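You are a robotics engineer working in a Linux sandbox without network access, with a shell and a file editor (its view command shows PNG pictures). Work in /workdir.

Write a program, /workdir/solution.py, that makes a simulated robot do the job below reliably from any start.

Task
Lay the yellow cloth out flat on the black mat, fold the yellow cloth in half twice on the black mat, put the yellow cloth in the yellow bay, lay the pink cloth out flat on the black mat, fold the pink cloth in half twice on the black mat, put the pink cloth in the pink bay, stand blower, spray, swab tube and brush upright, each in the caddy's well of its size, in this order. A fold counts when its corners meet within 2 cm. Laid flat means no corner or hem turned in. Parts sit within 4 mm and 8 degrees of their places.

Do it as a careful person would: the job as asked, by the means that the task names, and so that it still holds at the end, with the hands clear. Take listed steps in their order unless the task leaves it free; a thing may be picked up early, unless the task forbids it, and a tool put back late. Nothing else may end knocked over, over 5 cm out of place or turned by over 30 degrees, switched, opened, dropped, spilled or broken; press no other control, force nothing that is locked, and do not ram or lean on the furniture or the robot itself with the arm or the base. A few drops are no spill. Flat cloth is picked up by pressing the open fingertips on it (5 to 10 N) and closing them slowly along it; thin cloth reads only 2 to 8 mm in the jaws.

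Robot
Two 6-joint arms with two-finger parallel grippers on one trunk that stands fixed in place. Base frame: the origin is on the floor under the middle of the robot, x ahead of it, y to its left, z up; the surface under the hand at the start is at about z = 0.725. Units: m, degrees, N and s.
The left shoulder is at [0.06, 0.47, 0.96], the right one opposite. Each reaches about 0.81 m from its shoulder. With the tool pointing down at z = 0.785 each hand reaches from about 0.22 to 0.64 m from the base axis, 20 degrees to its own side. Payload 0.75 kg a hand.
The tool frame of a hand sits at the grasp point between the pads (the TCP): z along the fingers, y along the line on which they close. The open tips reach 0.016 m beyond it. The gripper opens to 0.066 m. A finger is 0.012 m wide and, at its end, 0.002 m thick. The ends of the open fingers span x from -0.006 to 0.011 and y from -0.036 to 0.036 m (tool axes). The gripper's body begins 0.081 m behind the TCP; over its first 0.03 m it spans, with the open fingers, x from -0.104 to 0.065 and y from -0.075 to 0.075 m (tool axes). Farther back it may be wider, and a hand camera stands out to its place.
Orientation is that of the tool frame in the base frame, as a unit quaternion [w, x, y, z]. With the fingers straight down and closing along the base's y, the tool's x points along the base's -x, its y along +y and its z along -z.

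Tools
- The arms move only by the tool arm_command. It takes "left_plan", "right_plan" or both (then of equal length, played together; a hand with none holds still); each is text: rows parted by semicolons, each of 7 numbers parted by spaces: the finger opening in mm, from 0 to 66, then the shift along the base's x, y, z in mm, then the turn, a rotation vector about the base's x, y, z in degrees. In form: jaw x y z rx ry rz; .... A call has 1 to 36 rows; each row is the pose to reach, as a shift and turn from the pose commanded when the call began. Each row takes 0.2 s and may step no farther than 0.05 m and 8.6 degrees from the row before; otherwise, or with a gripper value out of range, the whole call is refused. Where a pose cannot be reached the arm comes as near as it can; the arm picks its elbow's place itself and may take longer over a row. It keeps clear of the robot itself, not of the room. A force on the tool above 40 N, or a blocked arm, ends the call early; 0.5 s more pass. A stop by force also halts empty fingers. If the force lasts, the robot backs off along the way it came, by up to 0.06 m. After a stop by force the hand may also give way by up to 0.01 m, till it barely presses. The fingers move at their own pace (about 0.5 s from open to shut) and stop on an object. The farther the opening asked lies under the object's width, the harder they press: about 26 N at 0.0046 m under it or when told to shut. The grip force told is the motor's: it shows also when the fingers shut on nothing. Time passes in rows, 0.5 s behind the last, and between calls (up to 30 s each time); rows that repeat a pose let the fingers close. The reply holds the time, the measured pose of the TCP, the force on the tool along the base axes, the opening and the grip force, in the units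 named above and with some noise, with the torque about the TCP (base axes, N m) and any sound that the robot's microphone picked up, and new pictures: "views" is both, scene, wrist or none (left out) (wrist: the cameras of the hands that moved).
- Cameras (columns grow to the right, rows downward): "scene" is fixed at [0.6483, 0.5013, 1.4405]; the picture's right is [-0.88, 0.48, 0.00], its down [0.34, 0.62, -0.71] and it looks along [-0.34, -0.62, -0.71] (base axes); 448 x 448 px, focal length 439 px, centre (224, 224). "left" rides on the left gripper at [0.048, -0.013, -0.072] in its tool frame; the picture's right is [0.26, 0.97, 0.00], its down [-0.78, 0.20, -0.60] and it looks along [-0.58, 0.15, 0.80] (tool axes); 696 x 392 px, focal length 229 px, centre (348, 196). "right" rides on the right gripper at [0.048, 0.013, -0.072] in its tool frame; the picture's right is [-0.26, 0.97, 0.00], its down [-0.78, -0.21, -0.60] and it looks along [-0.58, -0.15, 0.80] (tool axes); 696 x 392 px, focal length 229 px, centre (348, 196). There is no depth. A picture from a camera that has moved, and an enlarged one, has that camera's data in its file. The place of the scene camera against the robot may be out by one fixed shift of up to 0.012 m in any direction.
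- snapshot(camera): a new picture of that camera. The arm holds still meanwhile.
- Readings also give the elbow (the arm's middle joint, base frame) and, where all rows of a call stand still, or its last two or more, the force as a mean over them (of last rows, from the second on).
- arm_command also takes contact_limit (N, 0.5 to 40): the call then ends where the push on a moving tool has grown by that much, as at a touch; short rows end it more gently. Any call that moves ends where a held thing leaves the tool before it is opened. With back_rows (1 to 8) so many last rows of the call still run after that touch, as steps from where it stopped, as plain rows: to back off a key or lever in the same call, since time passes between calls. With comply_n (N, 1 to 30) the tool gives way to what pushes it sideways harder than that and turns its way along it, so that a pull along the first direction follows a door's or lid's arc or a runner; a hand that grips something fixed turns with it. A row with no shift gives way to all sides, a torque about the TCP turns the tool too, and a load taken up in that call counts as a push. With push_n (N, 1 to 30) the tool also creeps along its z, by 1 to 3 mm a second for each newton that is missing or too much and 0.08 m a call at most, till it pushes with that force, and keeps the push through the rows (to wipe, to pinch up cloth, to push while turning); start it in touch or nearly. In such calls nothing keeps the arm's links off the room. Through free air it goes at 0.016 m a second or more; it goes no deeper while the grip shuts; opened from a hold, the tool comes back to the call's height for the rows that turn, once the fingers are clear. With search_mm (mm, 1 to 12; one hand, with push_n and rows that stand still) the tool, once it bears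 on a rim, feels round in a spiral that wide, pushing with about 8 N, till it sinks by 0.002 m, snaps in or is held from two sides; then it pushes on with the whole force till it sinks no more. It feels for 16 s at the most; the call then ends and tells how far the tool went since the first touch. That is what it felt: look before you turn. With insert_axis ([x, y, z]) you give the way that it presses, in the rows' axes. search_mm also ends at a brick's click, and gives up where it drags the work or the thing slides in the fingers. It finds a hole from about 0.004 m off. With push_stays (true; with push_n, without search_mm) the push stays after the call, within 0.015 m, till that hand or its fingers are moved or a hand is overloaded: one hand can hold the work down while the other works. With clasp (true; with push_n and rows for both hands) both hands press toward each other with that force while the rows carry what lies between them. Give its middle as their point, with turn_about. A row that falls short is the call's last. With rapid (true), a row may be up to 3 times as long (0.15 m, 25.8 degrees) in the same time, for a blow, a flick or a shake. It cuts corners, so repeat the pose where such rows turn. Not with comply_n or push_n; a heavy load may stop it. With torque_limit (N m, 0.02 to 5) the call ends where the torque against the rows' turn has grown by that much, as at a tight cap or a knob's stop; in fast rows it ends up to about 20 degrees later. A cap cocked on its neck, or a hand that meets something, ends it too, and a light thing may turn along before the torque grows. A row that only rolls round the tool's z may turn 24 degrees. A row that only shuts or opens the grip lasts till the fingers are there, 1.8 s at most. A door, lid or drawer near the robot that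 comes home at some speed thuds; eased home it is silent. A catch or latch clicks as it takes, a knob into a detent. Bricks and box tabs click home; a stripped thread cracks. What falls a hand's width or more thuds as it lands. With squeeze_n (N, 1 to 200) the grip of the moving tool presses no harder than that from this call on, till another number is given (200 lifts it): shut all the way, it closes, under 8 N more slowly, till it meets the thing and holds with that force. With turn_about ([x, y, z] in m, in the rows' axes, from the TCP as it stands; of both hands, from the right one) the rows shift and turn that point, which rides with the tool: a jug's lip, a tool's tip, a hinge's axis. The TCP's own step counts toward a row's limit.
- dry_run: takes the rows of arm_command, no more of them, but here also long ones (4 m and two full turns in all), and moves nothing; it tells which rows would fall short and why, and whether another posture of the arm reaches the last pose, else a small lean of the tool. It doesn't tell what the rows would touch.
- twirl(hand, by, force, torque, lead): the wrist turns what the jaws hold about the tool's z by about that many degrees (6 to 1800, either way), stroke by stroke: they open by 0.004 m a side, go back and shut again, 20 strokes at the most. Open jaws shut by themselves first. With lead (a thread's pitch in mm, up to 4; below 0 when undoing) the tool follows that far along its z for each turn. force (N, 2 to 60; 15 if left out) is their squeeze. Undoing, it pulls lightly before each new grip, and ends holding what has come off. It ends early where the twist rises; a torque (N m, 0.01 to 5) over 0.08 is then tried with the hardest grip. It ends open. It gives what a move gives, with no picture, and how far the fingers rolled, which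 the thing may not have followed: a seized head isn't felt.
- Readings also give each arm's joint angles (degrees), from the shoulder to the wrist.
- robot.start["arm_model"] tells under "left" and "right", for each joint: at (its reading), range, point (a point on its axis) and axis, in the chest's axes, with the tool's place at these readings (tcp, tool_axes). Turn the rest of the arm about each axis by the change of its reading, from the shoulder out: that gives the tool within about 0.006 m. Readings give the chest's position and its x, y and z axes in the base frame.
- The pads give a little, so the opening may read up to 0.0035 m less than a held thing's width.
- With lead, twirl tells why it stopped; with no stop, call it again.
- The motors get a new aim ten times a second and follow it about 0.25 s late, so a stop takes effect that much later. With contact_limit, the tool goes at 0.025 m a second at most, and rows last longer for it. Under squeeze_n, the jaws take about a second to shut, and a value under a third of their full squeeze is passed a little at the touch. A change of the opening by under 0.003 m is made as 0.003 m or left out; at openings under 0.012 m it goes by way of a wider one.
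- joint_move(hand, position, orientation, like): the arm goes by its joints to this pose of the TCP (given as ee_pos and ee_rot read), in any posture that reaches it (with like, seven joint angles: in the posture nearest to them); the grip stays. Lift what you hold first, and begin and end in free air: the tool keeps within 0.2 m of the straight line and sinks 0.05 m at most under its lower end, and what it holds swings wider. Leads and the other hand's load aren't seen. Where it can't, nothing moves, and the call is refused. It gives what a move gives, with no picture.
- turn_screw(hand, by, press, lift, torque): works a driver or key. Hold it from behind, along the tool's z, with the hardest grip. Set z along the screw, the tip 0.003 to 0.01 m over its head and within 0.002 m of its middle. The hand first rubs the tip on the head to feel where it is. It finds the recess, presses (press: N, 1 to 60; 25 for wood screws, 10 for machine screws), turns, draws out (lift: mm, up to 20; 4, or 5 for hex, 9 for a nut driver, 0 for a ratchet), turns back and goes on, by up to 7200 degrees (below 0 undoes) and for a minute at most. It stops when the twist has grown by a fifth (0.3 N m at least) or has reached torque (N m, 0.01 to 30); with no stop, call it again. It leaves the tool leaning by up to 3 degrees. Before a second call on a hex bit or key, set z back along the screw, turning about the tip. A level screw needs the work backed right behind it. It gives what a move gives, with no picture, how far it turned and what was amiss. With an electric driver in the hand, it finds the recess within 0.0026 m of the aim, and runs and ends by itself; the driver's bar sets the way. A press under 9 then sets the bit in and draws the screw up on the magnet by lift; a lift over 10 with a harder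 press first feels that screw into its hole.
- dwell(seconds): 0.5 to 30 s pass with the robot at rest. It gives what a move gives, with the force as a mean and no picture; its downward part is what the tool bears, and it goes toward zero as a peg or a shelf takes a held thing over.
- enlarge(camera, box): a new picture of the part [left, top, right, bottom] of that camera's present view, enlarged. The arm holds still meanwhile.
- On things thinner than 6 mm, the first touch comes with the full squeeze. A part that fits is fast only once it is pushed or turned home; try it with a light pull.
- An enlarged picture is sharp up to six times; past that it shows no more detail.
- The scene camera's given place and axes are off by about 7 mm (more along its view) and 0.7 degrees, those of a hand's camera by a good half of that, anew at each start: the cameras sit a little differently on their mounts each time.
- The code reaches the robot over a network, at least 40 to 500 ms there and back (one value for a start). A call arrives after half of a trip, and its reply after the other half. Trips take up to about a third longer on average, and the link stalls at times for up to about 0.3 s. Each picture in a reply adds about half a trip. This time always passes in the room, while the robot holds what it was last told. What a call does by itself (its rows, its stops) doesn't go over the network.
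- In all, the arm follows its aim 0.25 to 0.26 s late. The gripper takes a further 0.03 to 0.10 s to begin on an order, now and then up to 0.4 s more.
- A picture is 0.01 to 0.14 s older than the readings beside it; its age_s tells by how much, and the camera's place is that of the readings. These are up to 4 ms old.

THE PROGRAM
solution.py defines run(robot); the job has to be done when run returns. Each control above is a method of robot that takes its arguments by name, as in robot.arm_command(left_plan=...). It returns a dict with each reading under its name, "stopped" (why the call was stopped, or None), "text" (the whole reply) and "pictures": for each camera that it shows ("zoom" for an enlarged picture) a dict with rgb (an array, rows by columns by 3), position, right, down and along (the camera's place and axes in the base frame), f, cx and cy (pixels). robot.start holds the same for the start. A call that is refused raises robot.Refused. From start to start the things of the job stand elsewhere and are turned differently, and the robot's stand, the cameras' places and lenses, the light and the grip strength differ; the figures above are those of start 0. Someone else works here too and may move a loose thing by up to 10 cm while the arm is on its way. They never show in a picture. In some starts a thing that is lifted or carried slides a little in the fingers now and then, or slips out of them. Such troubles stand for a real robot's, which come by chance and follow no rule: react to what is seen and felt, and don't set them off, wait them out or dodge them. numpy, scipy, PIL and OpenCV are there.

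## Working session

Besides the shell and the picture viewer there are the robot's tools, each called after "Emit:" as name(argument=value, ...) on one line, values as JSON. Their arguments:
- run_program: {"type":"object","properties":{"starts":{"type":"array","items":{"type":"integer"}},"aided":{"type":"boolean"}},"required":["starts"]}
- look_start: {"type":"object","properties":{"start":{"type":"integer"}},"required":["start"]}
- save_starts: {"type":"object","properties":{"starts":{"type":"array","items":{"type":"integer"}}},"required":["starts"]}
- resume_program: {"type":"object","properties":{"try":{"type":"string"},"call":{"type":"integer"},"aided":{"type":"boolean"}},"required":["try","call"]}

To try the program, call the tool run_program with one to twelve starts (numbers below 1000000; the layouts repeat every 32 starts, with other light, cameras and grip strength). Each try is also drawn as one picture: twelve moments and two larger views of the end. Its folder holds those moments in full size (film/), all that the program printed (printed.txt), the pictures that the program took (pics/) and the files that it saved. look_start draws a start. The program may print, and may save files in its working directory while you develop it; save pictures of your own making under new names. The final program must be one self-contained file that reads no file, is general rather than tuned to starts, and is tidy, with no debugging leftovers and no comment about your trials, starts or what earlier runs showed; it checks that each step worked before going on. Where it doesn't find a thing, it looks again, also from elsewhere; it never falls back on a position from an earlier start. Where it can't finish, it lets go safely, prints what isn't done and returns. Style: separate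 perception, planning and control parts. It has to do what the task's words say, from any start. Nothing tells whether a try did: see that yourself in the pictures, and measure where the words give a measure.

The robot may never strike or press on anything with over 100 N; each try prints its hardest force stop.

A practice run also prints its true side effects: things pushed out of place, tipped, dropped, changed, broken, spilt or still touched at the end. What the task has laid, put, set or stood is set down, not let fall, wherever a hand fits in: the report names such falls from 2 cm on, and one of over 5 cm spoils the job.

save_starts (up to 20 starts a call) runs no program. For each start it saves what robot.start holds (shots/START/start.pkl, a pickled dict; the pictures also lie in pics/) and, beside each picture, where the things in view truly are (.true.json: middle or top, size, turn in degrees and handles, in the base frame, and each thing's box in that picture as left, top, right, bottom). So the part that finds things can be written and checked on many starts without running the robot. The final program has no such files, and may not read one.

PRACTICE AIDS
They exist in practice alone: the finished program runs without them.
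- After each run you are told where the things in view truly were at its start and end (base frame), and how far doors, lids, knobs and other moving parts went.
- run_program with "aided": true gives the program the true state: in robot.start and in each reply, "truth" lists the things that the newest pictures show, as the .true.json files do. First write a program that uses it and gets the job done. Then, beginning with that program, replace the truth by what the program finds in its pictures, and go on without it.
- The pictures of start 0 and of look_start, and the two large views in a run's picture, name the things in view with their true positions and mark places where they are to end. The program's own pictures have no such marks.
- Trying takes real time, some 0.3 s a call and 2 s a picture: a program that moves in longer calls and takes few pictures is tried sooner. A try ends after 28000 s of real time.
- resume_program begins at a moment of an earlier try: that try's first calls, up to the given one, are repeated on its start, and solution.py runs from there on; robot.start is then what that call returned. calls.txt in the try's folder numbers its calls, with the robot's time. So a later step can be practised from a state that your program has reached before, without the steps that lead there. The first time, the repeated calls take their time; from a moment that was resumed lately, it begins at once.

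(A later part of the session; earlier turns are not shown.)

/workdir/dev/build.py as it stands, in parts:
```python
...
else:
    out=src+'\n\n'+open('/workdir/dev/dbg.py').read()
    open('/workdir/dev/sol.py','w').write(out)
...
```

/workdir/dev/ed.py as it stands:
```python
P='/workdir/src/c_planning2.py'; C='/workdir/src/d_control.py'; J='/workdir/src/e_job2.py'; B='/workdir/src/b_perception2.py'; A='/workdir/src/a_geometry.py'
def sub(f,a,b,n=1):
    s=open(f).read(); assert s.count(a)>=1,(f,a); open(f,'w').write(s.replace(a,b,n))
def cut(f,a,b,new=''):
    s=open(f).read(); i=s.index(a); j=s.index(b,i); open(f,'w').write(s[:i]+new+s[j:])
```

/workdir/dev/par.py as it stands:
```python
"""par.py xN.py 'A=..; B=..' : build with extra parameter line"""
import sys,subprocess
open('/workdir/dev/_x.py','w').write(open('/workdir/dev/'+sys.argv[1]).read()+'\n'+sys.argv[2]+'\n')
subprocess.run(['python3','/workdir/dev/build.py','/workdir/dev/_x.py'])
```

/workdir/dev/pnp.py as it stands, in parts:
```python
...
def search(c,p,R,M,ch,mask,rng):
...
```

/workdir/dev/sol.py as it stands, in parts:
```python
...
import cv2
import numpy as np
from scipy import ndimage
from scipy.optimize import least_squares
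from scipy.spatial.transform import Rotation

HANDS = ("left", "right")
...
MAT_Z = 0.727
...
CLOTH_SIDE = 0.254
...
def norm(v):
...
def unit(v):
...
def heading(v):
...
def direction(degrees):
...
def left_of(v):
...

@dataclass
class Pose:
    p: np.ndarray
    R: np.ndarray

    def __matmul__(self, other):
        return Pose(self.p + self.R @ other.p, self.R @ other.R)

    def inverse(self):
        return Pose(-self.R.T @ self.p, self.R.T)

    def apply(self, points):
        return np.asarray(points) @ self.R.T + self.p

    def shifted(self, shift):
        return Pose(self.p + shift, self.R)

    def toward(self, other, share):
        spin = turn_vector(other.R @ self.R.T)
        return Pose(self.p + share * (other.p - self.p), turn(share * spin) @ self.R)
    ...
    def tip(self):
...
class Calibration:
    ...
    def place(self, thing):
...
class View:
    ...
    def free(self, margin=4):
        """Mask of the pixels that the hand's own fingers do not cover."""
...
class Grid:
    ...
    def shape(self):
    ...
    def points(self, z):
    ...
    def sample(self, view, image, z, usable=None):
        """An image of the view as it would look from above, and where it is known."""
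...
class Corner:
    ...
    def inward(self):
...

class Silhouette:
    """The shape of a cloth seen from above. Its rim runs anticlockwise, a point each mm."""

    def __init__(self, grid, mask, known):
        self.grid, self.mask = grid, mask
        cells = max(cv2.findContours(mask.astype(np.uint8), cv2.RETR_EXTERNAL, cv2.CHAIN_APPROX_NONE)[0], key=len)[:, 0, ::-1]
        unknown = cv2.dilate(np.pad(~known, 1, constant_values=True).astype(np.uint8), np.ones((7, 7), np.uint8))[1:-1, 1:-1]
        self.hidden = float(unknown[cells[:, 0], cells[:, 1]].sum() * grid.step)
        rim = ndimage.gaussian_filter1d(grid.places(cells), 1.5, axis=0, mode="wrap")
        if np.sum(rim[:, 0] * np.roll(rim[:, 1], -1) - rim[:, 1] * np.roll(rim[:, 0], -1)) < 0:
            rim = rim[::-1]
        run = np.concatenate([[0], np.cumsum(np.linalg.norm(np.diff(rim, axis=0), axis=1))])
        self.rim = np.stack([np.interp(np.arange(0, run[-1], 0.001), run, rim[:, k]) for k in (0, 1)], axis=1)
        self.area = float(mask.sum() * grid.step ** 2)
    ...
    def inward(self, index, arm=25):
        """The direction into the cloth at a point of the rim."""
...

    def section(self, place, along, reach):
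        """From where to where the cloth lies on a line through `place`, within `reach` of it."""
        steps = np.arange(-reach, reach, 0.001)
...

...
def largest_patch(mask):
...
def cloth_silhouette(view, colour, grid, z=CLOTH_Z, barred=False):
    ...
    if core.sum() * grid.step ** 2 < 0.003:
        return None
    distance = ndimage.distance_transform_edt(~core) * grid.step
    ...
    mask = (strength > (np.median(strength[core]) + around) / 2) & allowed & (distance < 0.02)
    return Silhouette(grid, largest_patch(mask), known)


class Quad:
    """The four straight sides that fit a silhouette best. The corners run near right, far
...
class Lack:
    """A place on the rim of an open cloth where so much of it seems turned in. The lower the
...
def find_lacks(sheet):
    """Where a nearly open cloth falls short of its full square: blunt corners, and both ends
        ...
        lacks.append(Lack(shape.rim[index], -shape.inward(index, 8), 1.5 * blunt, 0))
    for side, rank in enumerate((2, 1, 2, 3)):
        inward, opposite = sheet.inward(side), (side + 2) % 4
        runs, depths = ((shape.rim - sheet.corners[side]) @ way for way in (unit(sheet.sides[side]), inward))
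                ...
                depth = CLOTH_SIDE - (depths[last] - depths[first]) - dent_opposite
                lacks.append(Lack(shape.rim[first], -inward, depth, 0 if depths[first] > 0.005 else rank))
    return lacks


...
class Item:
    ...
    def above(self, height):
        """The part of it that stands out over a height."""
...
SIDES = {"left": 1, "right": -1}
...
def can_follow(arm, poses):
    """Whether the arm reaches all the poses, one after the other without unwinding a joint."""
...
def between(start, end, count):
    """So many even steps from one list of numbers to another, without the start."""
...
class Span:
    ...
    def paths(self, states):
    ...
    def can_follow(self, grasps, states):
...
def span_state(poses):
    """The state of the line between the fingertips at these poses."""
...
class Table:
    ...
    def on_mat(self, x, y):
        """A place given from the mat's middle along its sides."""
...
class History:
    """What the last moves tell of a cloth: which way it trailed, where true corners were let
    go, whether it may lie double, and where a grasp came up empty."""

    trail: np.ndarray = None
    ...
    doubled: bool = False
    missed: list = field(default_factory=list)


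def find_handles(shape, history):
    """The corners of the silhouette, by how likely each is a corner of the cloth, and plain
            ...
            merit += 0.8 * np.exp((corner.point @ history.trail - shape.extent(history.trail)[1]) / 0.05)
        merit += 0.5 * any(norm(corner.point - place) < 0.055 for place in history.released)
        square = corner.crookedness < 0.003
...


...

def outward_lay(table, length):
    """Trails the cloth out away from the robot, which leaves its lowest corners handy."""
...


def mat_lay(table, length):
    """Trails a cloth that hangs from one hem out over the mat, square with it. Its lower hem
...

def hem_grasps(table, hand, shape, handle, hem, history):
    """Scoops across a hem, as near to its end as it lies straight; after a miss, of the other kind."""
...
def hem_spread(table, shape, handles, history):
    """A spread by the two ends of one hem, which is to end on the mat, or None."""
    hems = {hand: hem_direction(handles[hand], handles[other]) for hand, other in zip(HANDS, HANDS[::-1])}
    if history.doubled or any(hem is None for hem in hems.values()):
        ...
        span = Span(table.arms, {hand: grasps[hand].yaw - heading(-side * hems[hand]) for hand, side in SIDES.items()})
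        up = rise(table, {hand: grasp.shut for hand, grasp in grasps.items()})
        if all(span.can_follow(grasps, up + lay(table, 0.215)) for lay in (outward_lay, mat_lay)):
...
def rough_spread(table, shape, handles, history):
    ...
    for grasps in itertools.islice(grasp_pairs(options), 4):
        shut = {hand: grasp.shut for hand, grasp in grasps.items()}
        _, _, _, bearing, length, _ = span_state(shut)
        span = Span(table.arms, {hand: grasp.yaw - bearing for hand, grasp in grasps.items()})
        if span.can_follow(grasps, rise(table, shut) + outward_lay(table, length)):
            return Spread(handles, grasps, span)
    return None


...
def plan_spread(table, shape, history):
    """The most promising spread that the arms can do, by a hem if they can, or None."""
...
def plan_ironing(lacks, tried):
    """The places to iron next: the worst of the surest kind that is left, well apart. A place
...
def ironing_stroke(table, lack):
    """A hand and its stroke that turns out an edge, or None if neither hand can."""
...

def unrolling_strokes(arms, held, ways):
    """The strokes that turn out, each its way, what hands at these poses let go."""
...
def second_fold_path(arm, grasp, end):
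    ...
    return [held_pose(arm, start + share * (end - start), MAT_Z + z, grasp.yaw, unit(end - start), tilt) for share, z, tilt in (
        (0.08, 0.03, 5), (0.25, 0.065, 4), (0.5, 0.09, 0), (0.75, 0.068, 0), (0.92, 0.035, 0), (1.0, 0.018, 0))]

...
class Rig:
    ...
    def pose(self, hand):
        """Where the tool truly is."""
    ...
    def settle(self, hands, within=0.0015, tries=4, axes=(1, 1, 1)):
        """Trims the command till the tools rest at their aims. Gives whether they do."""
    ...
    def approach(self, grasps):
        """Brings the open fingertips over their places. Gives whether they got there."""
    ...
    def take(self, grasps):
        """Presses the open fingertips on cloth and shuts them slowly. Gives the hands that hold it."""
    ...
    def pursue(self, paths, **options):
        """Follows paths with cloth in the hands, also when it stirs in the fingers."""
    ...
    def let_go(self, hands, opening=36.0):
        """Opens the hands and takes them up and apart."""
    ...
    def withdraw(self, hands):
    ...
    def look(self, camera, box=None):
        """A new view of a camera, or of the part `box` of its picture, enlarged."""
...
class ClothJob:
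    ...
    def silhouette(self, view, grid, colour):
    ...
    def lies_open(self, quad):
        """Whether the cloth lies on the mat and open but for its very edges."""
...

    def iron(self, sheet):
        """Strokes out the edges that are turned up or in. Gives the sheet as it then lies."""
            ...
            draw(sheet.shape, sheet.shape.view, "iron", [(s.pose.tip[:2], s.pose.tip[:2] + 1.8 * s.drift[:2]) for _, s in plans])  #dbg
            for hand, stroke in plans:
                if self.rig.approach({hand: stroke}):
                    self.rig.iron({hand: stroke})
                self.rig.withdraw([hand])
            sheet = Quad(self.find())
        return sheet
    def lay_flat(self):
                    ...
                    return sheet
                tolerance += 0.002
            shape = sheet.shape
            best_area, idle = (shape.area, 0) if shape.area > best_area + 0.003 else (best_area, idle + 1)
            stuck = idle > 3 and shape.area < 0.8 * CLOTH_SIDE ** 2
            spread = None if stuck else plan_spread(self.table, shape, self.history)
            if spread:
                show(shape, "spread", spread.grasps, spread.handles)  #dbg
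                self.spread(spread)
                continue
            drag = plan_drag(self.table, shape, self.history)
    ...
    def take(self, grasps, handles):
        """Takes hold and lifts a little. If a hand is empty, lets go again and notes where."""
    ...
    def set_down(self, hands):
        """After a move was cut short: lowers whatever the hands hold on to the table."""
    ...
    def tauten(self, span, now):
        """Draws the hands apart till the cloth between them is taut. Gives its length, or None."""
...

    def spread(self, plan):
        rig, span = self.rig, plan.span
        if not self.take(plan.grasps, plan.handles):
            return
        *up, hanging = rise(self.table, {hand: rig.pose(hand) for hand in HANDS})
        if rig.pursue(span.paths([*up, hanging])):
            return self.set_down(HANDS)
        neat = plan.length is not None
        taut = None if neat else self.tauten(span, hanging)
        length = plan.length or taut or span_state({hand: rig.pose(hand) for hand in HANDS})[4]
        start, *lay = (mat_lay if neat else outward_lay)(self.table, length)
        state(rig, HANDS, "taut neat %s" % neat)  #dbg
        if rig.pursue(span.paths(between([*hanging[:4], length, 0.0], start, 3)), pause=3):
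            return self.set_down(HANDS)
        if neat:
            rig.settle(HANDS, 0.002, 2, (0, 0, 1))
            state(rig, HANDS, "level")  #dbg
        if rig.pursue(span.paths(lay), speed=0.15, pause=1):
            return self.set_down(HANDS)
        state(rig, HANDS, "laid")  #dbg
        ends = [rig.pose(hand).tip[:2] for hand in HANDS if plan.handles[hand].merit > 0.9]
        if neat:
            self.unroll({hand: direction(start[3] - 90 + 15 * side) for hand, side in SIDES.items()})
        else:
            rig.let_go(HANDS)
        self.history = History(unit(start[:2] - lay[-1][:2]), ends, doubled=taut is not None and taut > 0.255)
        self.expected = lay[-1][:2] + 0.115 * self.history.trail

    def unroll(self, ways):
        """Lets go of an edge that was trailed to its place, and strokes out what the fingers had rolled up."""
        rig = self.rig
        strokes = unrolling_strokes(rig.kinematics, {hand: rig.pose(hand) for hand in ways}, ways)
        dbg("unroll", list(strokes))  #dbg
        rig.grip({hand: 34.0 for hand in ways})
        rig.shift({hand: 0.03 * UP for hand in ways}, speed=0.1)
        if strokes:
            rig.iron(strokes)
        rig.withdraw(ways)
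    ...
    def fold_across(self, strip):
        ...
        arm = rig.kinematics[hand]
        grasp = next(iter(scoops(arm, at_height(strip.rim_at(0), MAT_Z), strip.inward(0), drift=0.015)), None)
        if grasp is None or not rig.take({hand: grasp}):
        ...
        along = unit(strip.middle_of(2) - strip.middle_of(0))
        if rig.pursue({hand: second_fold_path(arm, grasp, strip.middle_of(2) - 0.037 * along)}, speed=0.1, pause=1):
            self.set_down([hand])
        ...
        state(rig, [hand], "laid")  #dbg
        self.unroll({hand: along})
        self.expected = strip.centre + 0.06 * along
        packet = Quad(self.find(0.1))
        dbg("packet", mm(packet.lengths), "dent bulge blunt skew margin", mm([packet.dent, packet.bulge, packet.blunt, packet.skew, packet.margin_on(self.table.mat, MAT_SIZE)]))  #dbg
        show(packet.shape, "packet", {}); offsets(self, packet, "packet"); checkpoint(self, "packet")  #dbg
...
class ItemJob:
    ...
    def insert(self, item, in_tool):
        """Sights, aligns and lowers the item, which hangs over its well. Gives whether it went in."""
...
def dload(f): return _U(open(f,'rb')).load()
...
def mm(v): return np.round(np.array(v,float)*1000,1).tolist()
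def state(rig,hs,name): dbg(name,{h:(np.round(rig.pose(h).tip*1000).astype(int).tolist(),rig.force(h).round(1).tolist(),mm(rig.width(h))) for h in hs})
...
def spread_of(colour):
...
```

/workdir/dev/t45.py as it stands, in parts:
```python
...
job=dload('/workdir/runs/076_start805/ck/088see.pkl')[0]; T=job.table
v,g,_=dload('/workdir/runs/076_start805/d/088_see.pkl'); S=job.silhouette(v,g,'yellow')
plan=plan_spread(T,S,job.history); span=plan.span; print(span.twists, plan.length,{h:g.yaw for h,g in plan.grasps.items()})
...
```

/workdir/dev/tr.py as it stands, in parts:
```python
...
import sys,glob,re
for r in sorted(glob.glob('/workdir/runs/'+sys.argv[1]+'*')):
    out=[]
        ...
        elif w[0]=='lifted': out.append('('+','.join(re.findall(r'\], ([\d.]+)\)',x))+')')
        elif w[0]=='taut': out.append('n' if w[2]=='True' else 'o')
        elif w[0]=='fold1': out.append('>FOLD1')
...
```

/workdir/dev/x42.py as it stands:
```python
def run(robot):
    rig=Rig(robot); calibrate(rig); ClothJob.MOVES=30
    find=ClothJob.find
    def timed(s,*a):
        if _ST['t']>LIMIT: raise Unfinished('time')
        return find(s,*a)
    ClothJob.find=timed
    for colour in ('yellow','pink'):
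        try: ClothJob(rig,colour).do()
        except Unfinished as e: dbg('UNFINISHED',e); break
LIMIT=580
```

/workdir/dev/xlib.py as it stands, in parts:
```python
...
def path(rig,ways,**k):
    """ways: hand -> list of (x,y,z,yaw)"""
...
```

View /workdir/view/a.png

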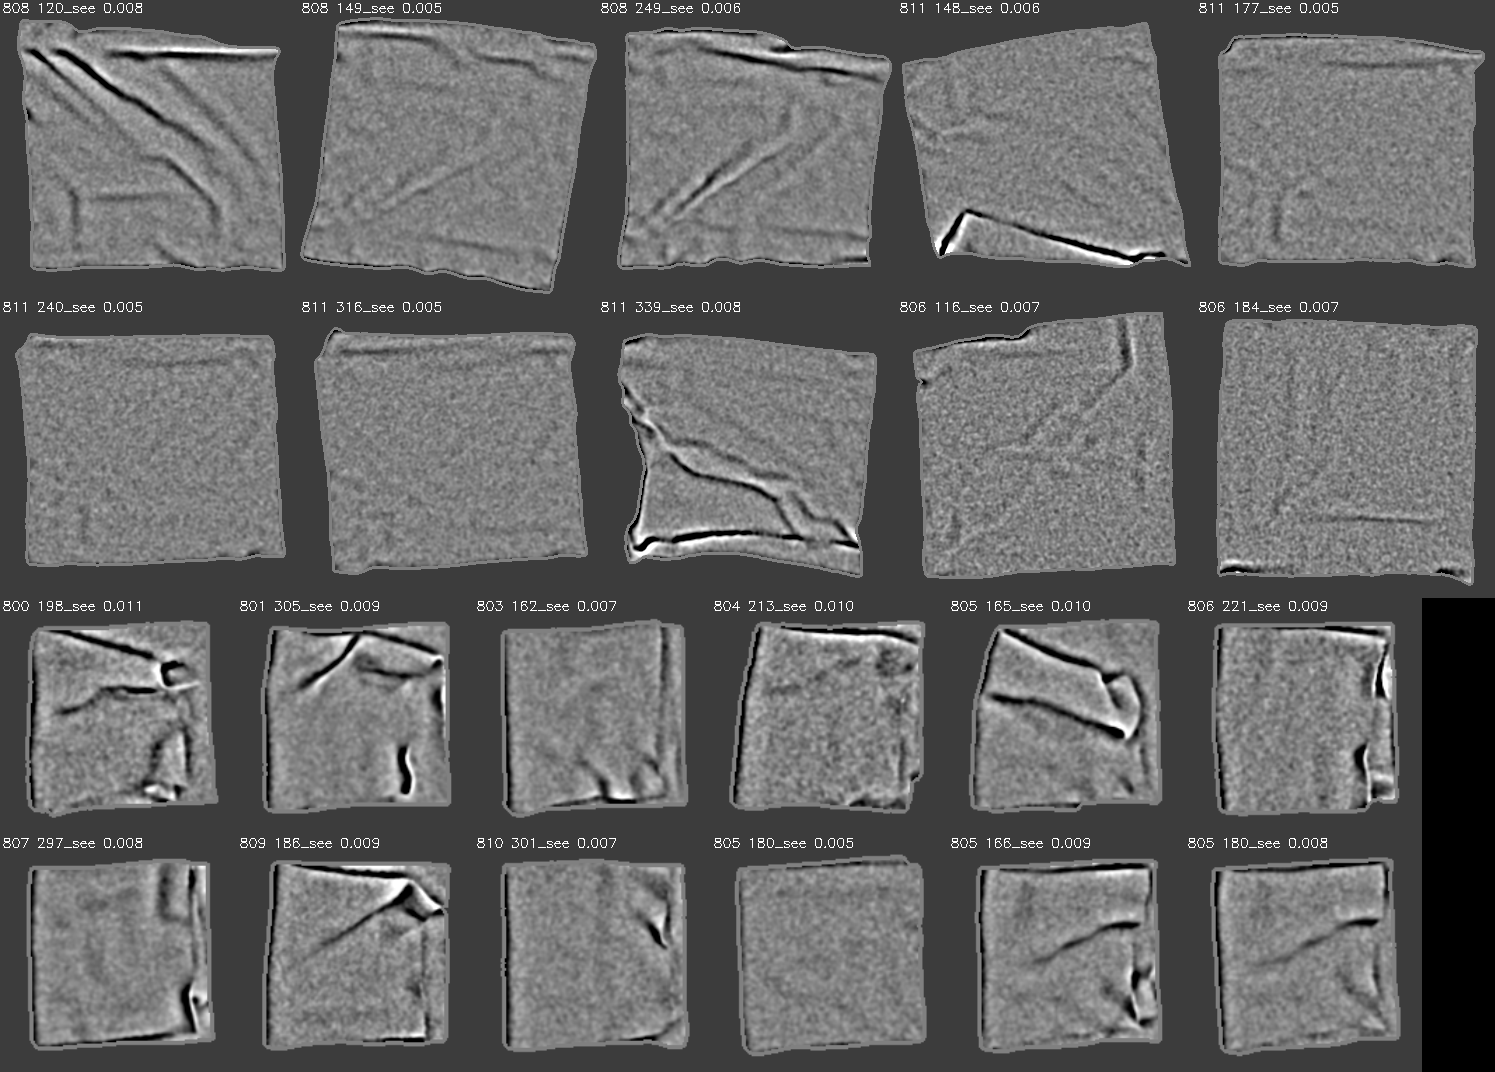

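```bash
cd /workdir; cp -r src dev/src_080; cat > /tmp/e.py <<'E'
exec(open('/workdir/dev/ed.py').read())
# perception
sub(B,'''    """The shape of a cloth seen from above. Its rim runs anticlockwise, a point each mm."""

    def __init__(self, grid, mask, known):
        self.grid, self.mask = grid, mask
''','''    """The shape of a cloth seen from above. Its rim runs anticlockwise, a point each mm."""

    def __init__(self, grid, mask, known, brightness):
        self.grid, self.mask = grid, mask
        self.shadows = shadow_lines(brightness, ndimage.binary_erosion(mask, iterations=3))
''')
sub(B,'''class Silhouette:''','''def shadow_lines(brightness, mask):
    """How much darker than its surroundings each cell of the mask is: layers' edges and creases."""
    fine, coarse = (ndimage.gaussian_filter(np.log(brightness + 5) * mask, blur) / np.maximum(ndimage.gaussian_filter(1.0 * mask, blur), 0.001)
                    for blur in (1, 4))
    return (coarse - fine) * mask


class Silhouette:''')
sub(B,'''    def section(self, place''','''    def shadow_near(self, place, reach):
        """The strength of the shadow lines within reach of a place."""
        return float(np.percentile(self.shadows[np.linalg.norm(self.grid.points(0.0)[..., :2] - place, axis=2) < reach], 98))

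    def section(self, place''')
sub(B,"return Silhouette(grid, largest_patch(mask), known)","return Silhouette(grid, largest_patch(mask), known, grid.sample(view, view.rgb.max(axis=2).astype(np.float32), z)[0])")
sub(B,'''    for side, rank in enumerate((2, 1, 2, 3)):
''','''    for side in range(4):
''')
sub(B,'''                lacks.append(Lack(shape.rim[first], -inward, depth, 0 if depths[first] > 0.005 else rank))
''','''                here, there = (shape.shadow_near(shape.rim[end] + way * inward, 0.025) for end, way in ((first, 0.015), (last, -0.015)))
                lacks.append(Lack(shape.rim[first], -inward, depth, 0 if depths[first] > 0.005 else 1 if here > there else 2))
''')
# planning
sub(P,'''    """What the last moves tell of a cloth: which way it trailed, where true corners were let
    go, whether it may lie double, and where a grasp came up empty."""
''','''    """What the last moves tell of a cloth: which way it trailed, where likely corners were let
    go, whether it may lie double, where a grasp came up empty, whether the last move was in
    vain, and whether an edge is tucked under, so that the cloth should be turned over."""
''')
sub(P,'''    missed: list = field(default_factory=list)
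''','''    missed: list = field(default_factory=list)
    in_vain: bool = False
    tucked: bool = False
''')
sub(P,"merit += 0.5 * any(","merit += (-0.4 if history.in_vain else 0.5) * any(")
cut(P,'@dataclass\nclass Spread:','def outward_lay','''@dataclass
class Spread:
    """A plan to take a cloth by two places, draw them apart and lay it out. Only for a hem is
    the `lay` known beforehand: it is drawn to just under its length, since a hard pull would
    crease it from end to end."""

    handles: dict
    grasps: dict
    span: Span
    lay: list = None


def rise(table, poses, lay=None):
    """The states from where the hands took hold up to where the cloth hangs free."""
    now = span_state(poses)
    return between(now, [*(lay[0][:4] if lay else (0.36, table.lane, MAT_Z + 0.3, 90.0)), now[4], 0.0], 4)


''')
cut(P,'def mat_lay','def hem_grasps','''def mat_lay(table, length, way):
    """Trails a cloth that hangs from one hem over the mat, square with it: outward if `way` is 1,
    inward if it is -1. Its lower hem touches down while the hands already move, so that it stays behind."""
    bearing, hanging = heading(table.mat.R[:, 1]), CLOTH_SIDE - 0.026
    landing = max(-0.018, 0.41 - table.mat.p[0]) - way * CLOTH_SIDE / 2
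    states = [[*table.on_mat(max(landing + way * x, 0.25 - table.mat.p[0]), 0.022), MAT_Z + z, bearing, length, 0.0]
              for x, z in ((-0.05, hanging + 0.07), (-0.038, hanging + 0.034), (0.012, hanging + 0.008), (hanging, 0.016))]
    return [np.array(state) for state in states[:-1]] + between(*states[-2:], 6)


''')
sub(P,'''    """A spread by the two ends of one hem, which is to end on the mat, or None."""
''','''    """A spread by the two ends of one hem, which is to end on the mat, or None. The side on
    which the fingers made their creases stays on top, unless an edge is tucked under."""
''')
cut(P,'''        up = rise(table, {hand: grasp.shut''','''    return None''','''        shut = {hand: grasp.shut for hand, grasp in grasps.items()}
        hem = handles["left"].point - handles["right"].point
        lies_beyond = (shape.centre - handles["right"].point) @ left_of(hem) < 0
        lay = mat_lay(table, span_state(shut)[4] + CLOTH_SIDE - norm(hem) - 0.007, -1 if lies_beyond != history.tucked else 1)
        if span.can_follow(grasps, rise(table, shut, lay) + lay):
            return Spread(handles, grasps, span, lay)
''')
# job
cut(J,'    def spread(self, plan):','    def unroll','''    def spread(self, plan):
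        """Hangs the cloth from both hands, draws it taut and trails it out."""
        rig, span = self.rig, plan.span
        if not self.take(plan.grasps, plan.handles):
            return
        *up, hanging = rise(self.table, {hand: rig.pose(hand) for hand in HANDS})
        if rig.pursue(span.paths([*up, hanging])):
            return self.set_down(HANDS)
        taut = self.tauten(span, hanging)
        length = taut or span_state({hand: rig.pose(hand) for hand in HANDS})[4]
        start, *lay = outward_lay(self.table, length)
        state(rig, HANDS, "taut neat False")  #dbg
        if (rig.pursue(span.paths(between([*hanging[:4], length, 0.0], start, 3)), pause=3)
                or rig.pursue(span.paths(lay), speed=0.15, pause=1)):
            return self.set_down(HANDS)
        ends = [rig.pose(hand).tip[:2] for hand in HANDS if plan.handles[hand].merit > 0.9]
        rig.let_go(HANDS)
        self.history = History(direction(180), ends, doubled=taut is not None and taut > 0.255)
        self.expected = lay[-1][:2] + 0.115 * self.history.trail

    def lay_by_hem(self, plan):
        """Hangs the cloth from the ends of a hem and trails it on to the mat."""
        rig, span, (start, *lay) = self.rig, plan.span, plan.lay
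        if not self.take(plan.grasps, plan.handles):
            return
        if rig.pursue(span.paths(rise(self.table, {hand: rig.pose(hand) for hand in HANDS}, plan.lay) + [start]), pause=5):
            return self.set_down(HANDS)
        rig.settle(HANDS, 0.002, 2, (0, 0, 1))
        state(rig, HANDS, "taut neat %s" % ("In" if lay[-1][0] < start[0] else "Out"))  #dbg
        if rig.pursue(span.paths(lay), speed=0.15, pause=1):
            return self.set_down(HANDS)
        state(rig, HANDS, "laid")  #dbg
        onward = unit(lay[-1][:2] - start[:2])
        self.unroll({hand: unit(onward + 0.27 * side * direction(start[3])) for hand, side in SIDES.items()})
        self.history, self.expected = History(direction(180)), lay[-1][:2] - 0.1 * onward

''')
sub(J,'''                tolerance += 0.002
''','''                if worst >= tolerance:
                    self.history.tucked, self.history.trail = True, None
                tolerance += 0.001
''')
sub(J,'''            stuck = idle > 3 and shape.area < 0.8 * CLOTH_SIDE ** 2
''','''            self.history.in_vain = idle > 0 and shape.area < 0.8 * CLOTH_SIDE ** 2
            stuck = idle > 3 and self.history.in_vain
''')
sub(J,"                self.spread(spread)\n","                (self.lay_by_hem if spread.lay else self.spread)(spread)\n")
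sub(J,"strip.inward(0), drift=0.015))","strip.inward(0), 33.0, 7.5, drift=0.014))")
sub(J,"- 0.037 * along)}","- 0.025 * along)}")
sub(P,"(0.08, 0.03, 5), (0.25, 0.065, 4), (0.5, 0.09, 0), (0.75, 0.068, 0), (0.92, 0.035, 0), (1.0, 0.018, 0))","(0.08, 0.03, 5), (0.25, 0.07, 4), (0.5, 0.1, 0), (0.75, 0.08, 0), (0.95, 0.045, 0), (1.0, 0.018, 0))")
sub(J,'''        self.unroll({hand: along})
''','''        self.unroll({hand: along})
        rig.look("scene"); spread_of(self.colour)  #dbg
        self.stroke_out(ironing_stroke(self.table, Lack(strip.corners[2] + 0.012 * left_of(along), direction(heading(along) - 10), 0.03, 0)))
''')
sub(J,'''            for hand, stroke in plans:
                if self.rig.approach({hand: stroke}):
                    self.rig.iron({hand: stroke})
                self.rig.withdraw([hand])
''','''            for plan in plans:
                self.stroke_out(plan)
''')
sub(J,'''    def iron(self, sheet):''','''    def stroke_out(self, plan):
        if plan:
            hand, stroke = plan
            if self.rig.approach({hand: stroke}):
                self.rig.iron({hand: stroke})
            self.rig.withdraw([hand])

    def iron(self, sheet):''')
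sub('/workdir/dev/tr.py',"out.append('n' if w[2]=='True' else 'o')","out.append({'True':'n','False':''}.get(w[2],w[2]))")
sub('/workdir/dev/tr.py',"""' REL'+re.search(r'max (\\d+)',x).group(1))""","""' REL%d/'%xy(x)+re.search(r'max (\\d+)',x).group(1))""")
sub('/workdir/dev/tr.py',"for r in sorted","""import numpy as np
def xy(x):
    c=np.array([[0,0,0]]+eval(re.search(r'(\\[\\[.*\\]\\]) max',x).group(1))); return max(np.linalg.norm((a-b)[:2]) for a in c for b in c)
for r in sorted""")
E
python3 /tmp/e.py; python3 dev/build.py lib; cat > dev/t47.py <<'E'
import sys,glob,time; sys.path.insert(0,'/workdir/dev')
from sol import *
import sol; sol.dbg=lambda *a: None
for f in sorted(glob.glob('/workdir/runs/076_start80[0-9]/ck/*see.pkl')):
    job=dload(f)[0]; T=job.table
    v,g,_=dload(f.replace('/ck/','/d/').replace('see.pkl','_see.pkl')); S=job.silhouette(v,g,job.colour)
    if S.area<0.7*CLOTH_SIDE**2: continue
    out=[]
    for tucked in (False,True):
        h=History(None if tucked else direction(180),job.history.released,tucked=tucked); t=time.time(); plan=plan_spread(T,S,h)
        out.append(None if plan is None else 'R' if plan.lay is None else ('in' if plan.lay[-1][0]<plan.lay[0][0] else 'out',mm(plan.handles['left'].point[0]),round(time.time()-t,1)))
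    t=time.time(); L=plan_ironing(find_lacks(Quad(S)),[]) if job.lies_open(Quad(S)) else []
    print(f[-19:],out,[(l.rank,int(heading(l.outward)),int(1000*l.depth)) for l in L],round(time.time()-t,1))
E
timeout 170 python3 dev/t47.py | head -40
```

```text
rt800/ck/090see.pkl [('in', 441.8, 0.1), ('out', 441.8, 0.1)] [] 0.0
rt800/ck/117see.pkl [('in', 298.4, 0.1), ('out', 298.4, 0.1)] [(0, -138, 18), (0, 153, 19)] 0.5
rt800/ck/134see.pkl [('in', 287.3, 0.1), ('in', 545.0, 0.1)] [] 0.4
rt800/ck/163see.pkl [('in', 308.2, 0.1), ('out', 308.2, 0.1)] [] 0.4
rt801/ck/090see.pkl [('in', 394.4, 0.0), ('out', 394.4, 0.0)] [] 0.0
rt801/ck/117see.pkl [('out', 538.5, 0.1), ('in', 538.5, 0.1)] [(0, -139, 55), (0, -48, 23), (1, 94, 16)] 0.4
rt801/ck/133see.pkl ['R', 'R'] [] 0.0
rt801/ck/149see.pkl [('in', 365.0, 0.1), ('out', 365.0, 0.1)] [] 0.0
rt801/ck/174see.pkl ['R', 'R'] [(0, 57, 24), (0, 134, 9)] 0.4
rt801/ck/193see.pkl ['R', 'R'] [] 0.0
rt801/ck/220see.pkl [('in', 311.1, 0.0), ('out', 555.0, 0.0)] [(0, 133, 23), (0, 74, 11), (0, 5, 19)] 0.2
rt801/ck/245see.pkl [('in', 298.2, 0.1), ('out', 298.2, 0.1)] [(0, 138, 9), (1, -87, 9), (1, 88, 11), (0, 5, 19)] 0.2
rt801/ck/266see.pkl [('in', 293.8, 0.0), ('out', 551.4, 0.0)] [(2, 89, 11)] 0.4
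rt802/ck/275see.pkl [('in', 512.5, 0.1), ('out', 512.5, 0.1)] [] 0.0
rt803/ck/084see.pkl [('in', 397.6, 0.1), ('out', 397.6, 0.1)] [] 0.0
rt803/ck/111see.pkl [('in', 317.3, 0.1), ('out', 317.3, 0.1)] [(0, -53, 9)] 0.2
rt803/ck/120see.pkl [('in', 319.8, 0.1), ('out', 319.8, 0.1)] [] 0.2
rt803/ck/245see.pkl [('in', 498.6, 0.0), ('out', 498.6, 0.0)] [] 0.0
rt803/ck/274see.pkl [('in', 333.4, 0.1), ('out', 333.4, 0.1)] [(0, -120, 37), (0, 64, 15), (1, 84, 14), (0, 172, 16)] 0.2
rt803/ck/299see.pkl [('in', 330.0, 0.1), ('out', 330.0, 0.1)] [] 0.0
rt803/ck/323see.pkl [('in', 335.8, 0.2), ('out', 335.8, 0.1)] [(1, -91, 10)] 0.2
rt803/ck/332see.pkl [('in', 336.0, 0.0), ('out', 336.0, 0.1)] [] 0.2
rt804/ck/086see.pkl [('in', 435.4, 0.0), ('out', 435.4, 0.1)] [] 0.0
rt804/ck/114see.pkl [('in', 336.3, 0.0), ('out', 336.3, 0.1)] [(1, 177, 21), (1, 177, 21), (1, 177, 25)] 0.2
rt804/ck/136see.pkl [('in', 344.8, 0.0), ('out', 573.0, 0.0)] [(0, 177, 19), (0, -148, 14), (1, 177, 14), (1, 177, 13)] 0.4
rt804/ck/176see.pkl [('in', 326.6, 0.0), ('out', 326.6, 0.1)] [(1, 179, 9), (1, 179, 9)] 0.6
rt804/ck/273see.pkl ['R', 'R'] [] 0.0
rt804/ck/295see.pkl [('in', 446.5, 0.0), ('out', 446.5, 0.0)] [] 0.0
rt804/ck/325see.pkl [('in', 320.4, 0.1), ('out', 320.4, 0.1)] [(0, -139, 9)] 0.2
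rt804/ck/337see.pkl [('in', 321.9, 0.1), ('out', 321.9, 0.1)] [] 0.2
rt805/ck/088see.pkl [('in', 382.1, 0.0), ('out', 382.1, 0.1)] [] 0.0
rt805/ck/118see.pkl [('in', 305.1, 0.0), ('out', 565.0, 0.1)] [(1, -1, 10)] 0.2
rt805/ck/127see.pkl [('in', 306.2, 0.0), ('out', 565.4, 0.0)] [] 0.2
rt805/ck/250see.pkl [('in', 318.2, 0.1), ('out', 318.2, 0.1)] [(0, 162, 21), (0, -39, 9)] 0.2
rt805/ck/269see.pkl [('in', 319.1, 0.1), ('out', 319.1, 0.1)] [(0, 162, 18)] 0.2
rt805/ck/279see.pkl [('in', 308.6, 0.1), ('out', 308.6, 0.1)] [(1, 90, 9)] 0.2
rt805/ck/306see.pkl [('in', 530.2, 0.0), ('in', 530.2, 0.0)] [] 0.2
rt805/ck/335see.pkl [('in', 352.0, 0.0), ('out', 352.0, 0.1)] [(0, 99, 43), (0, 99, 49), (1, -82, 27), (0, -82, 35), (1, -169, 19), (1, 4, 17)] 0.2
rt806/ck/085see.pkl [('in', 429.9, 0.0), ('out', 429.9, 0.0)] [] 0.0
rt806/ck/116see.pkl [('in', 532.8, 0.0), ('in', 532.8, 0.0)] [(0, 143, 11), (1, -170, 18), (1, -170, 13)] 0.2
```

```bash
cd /workdir; python3 dev/par.py x42.py 'LIMIT=560'
```

```text
(no output)
```

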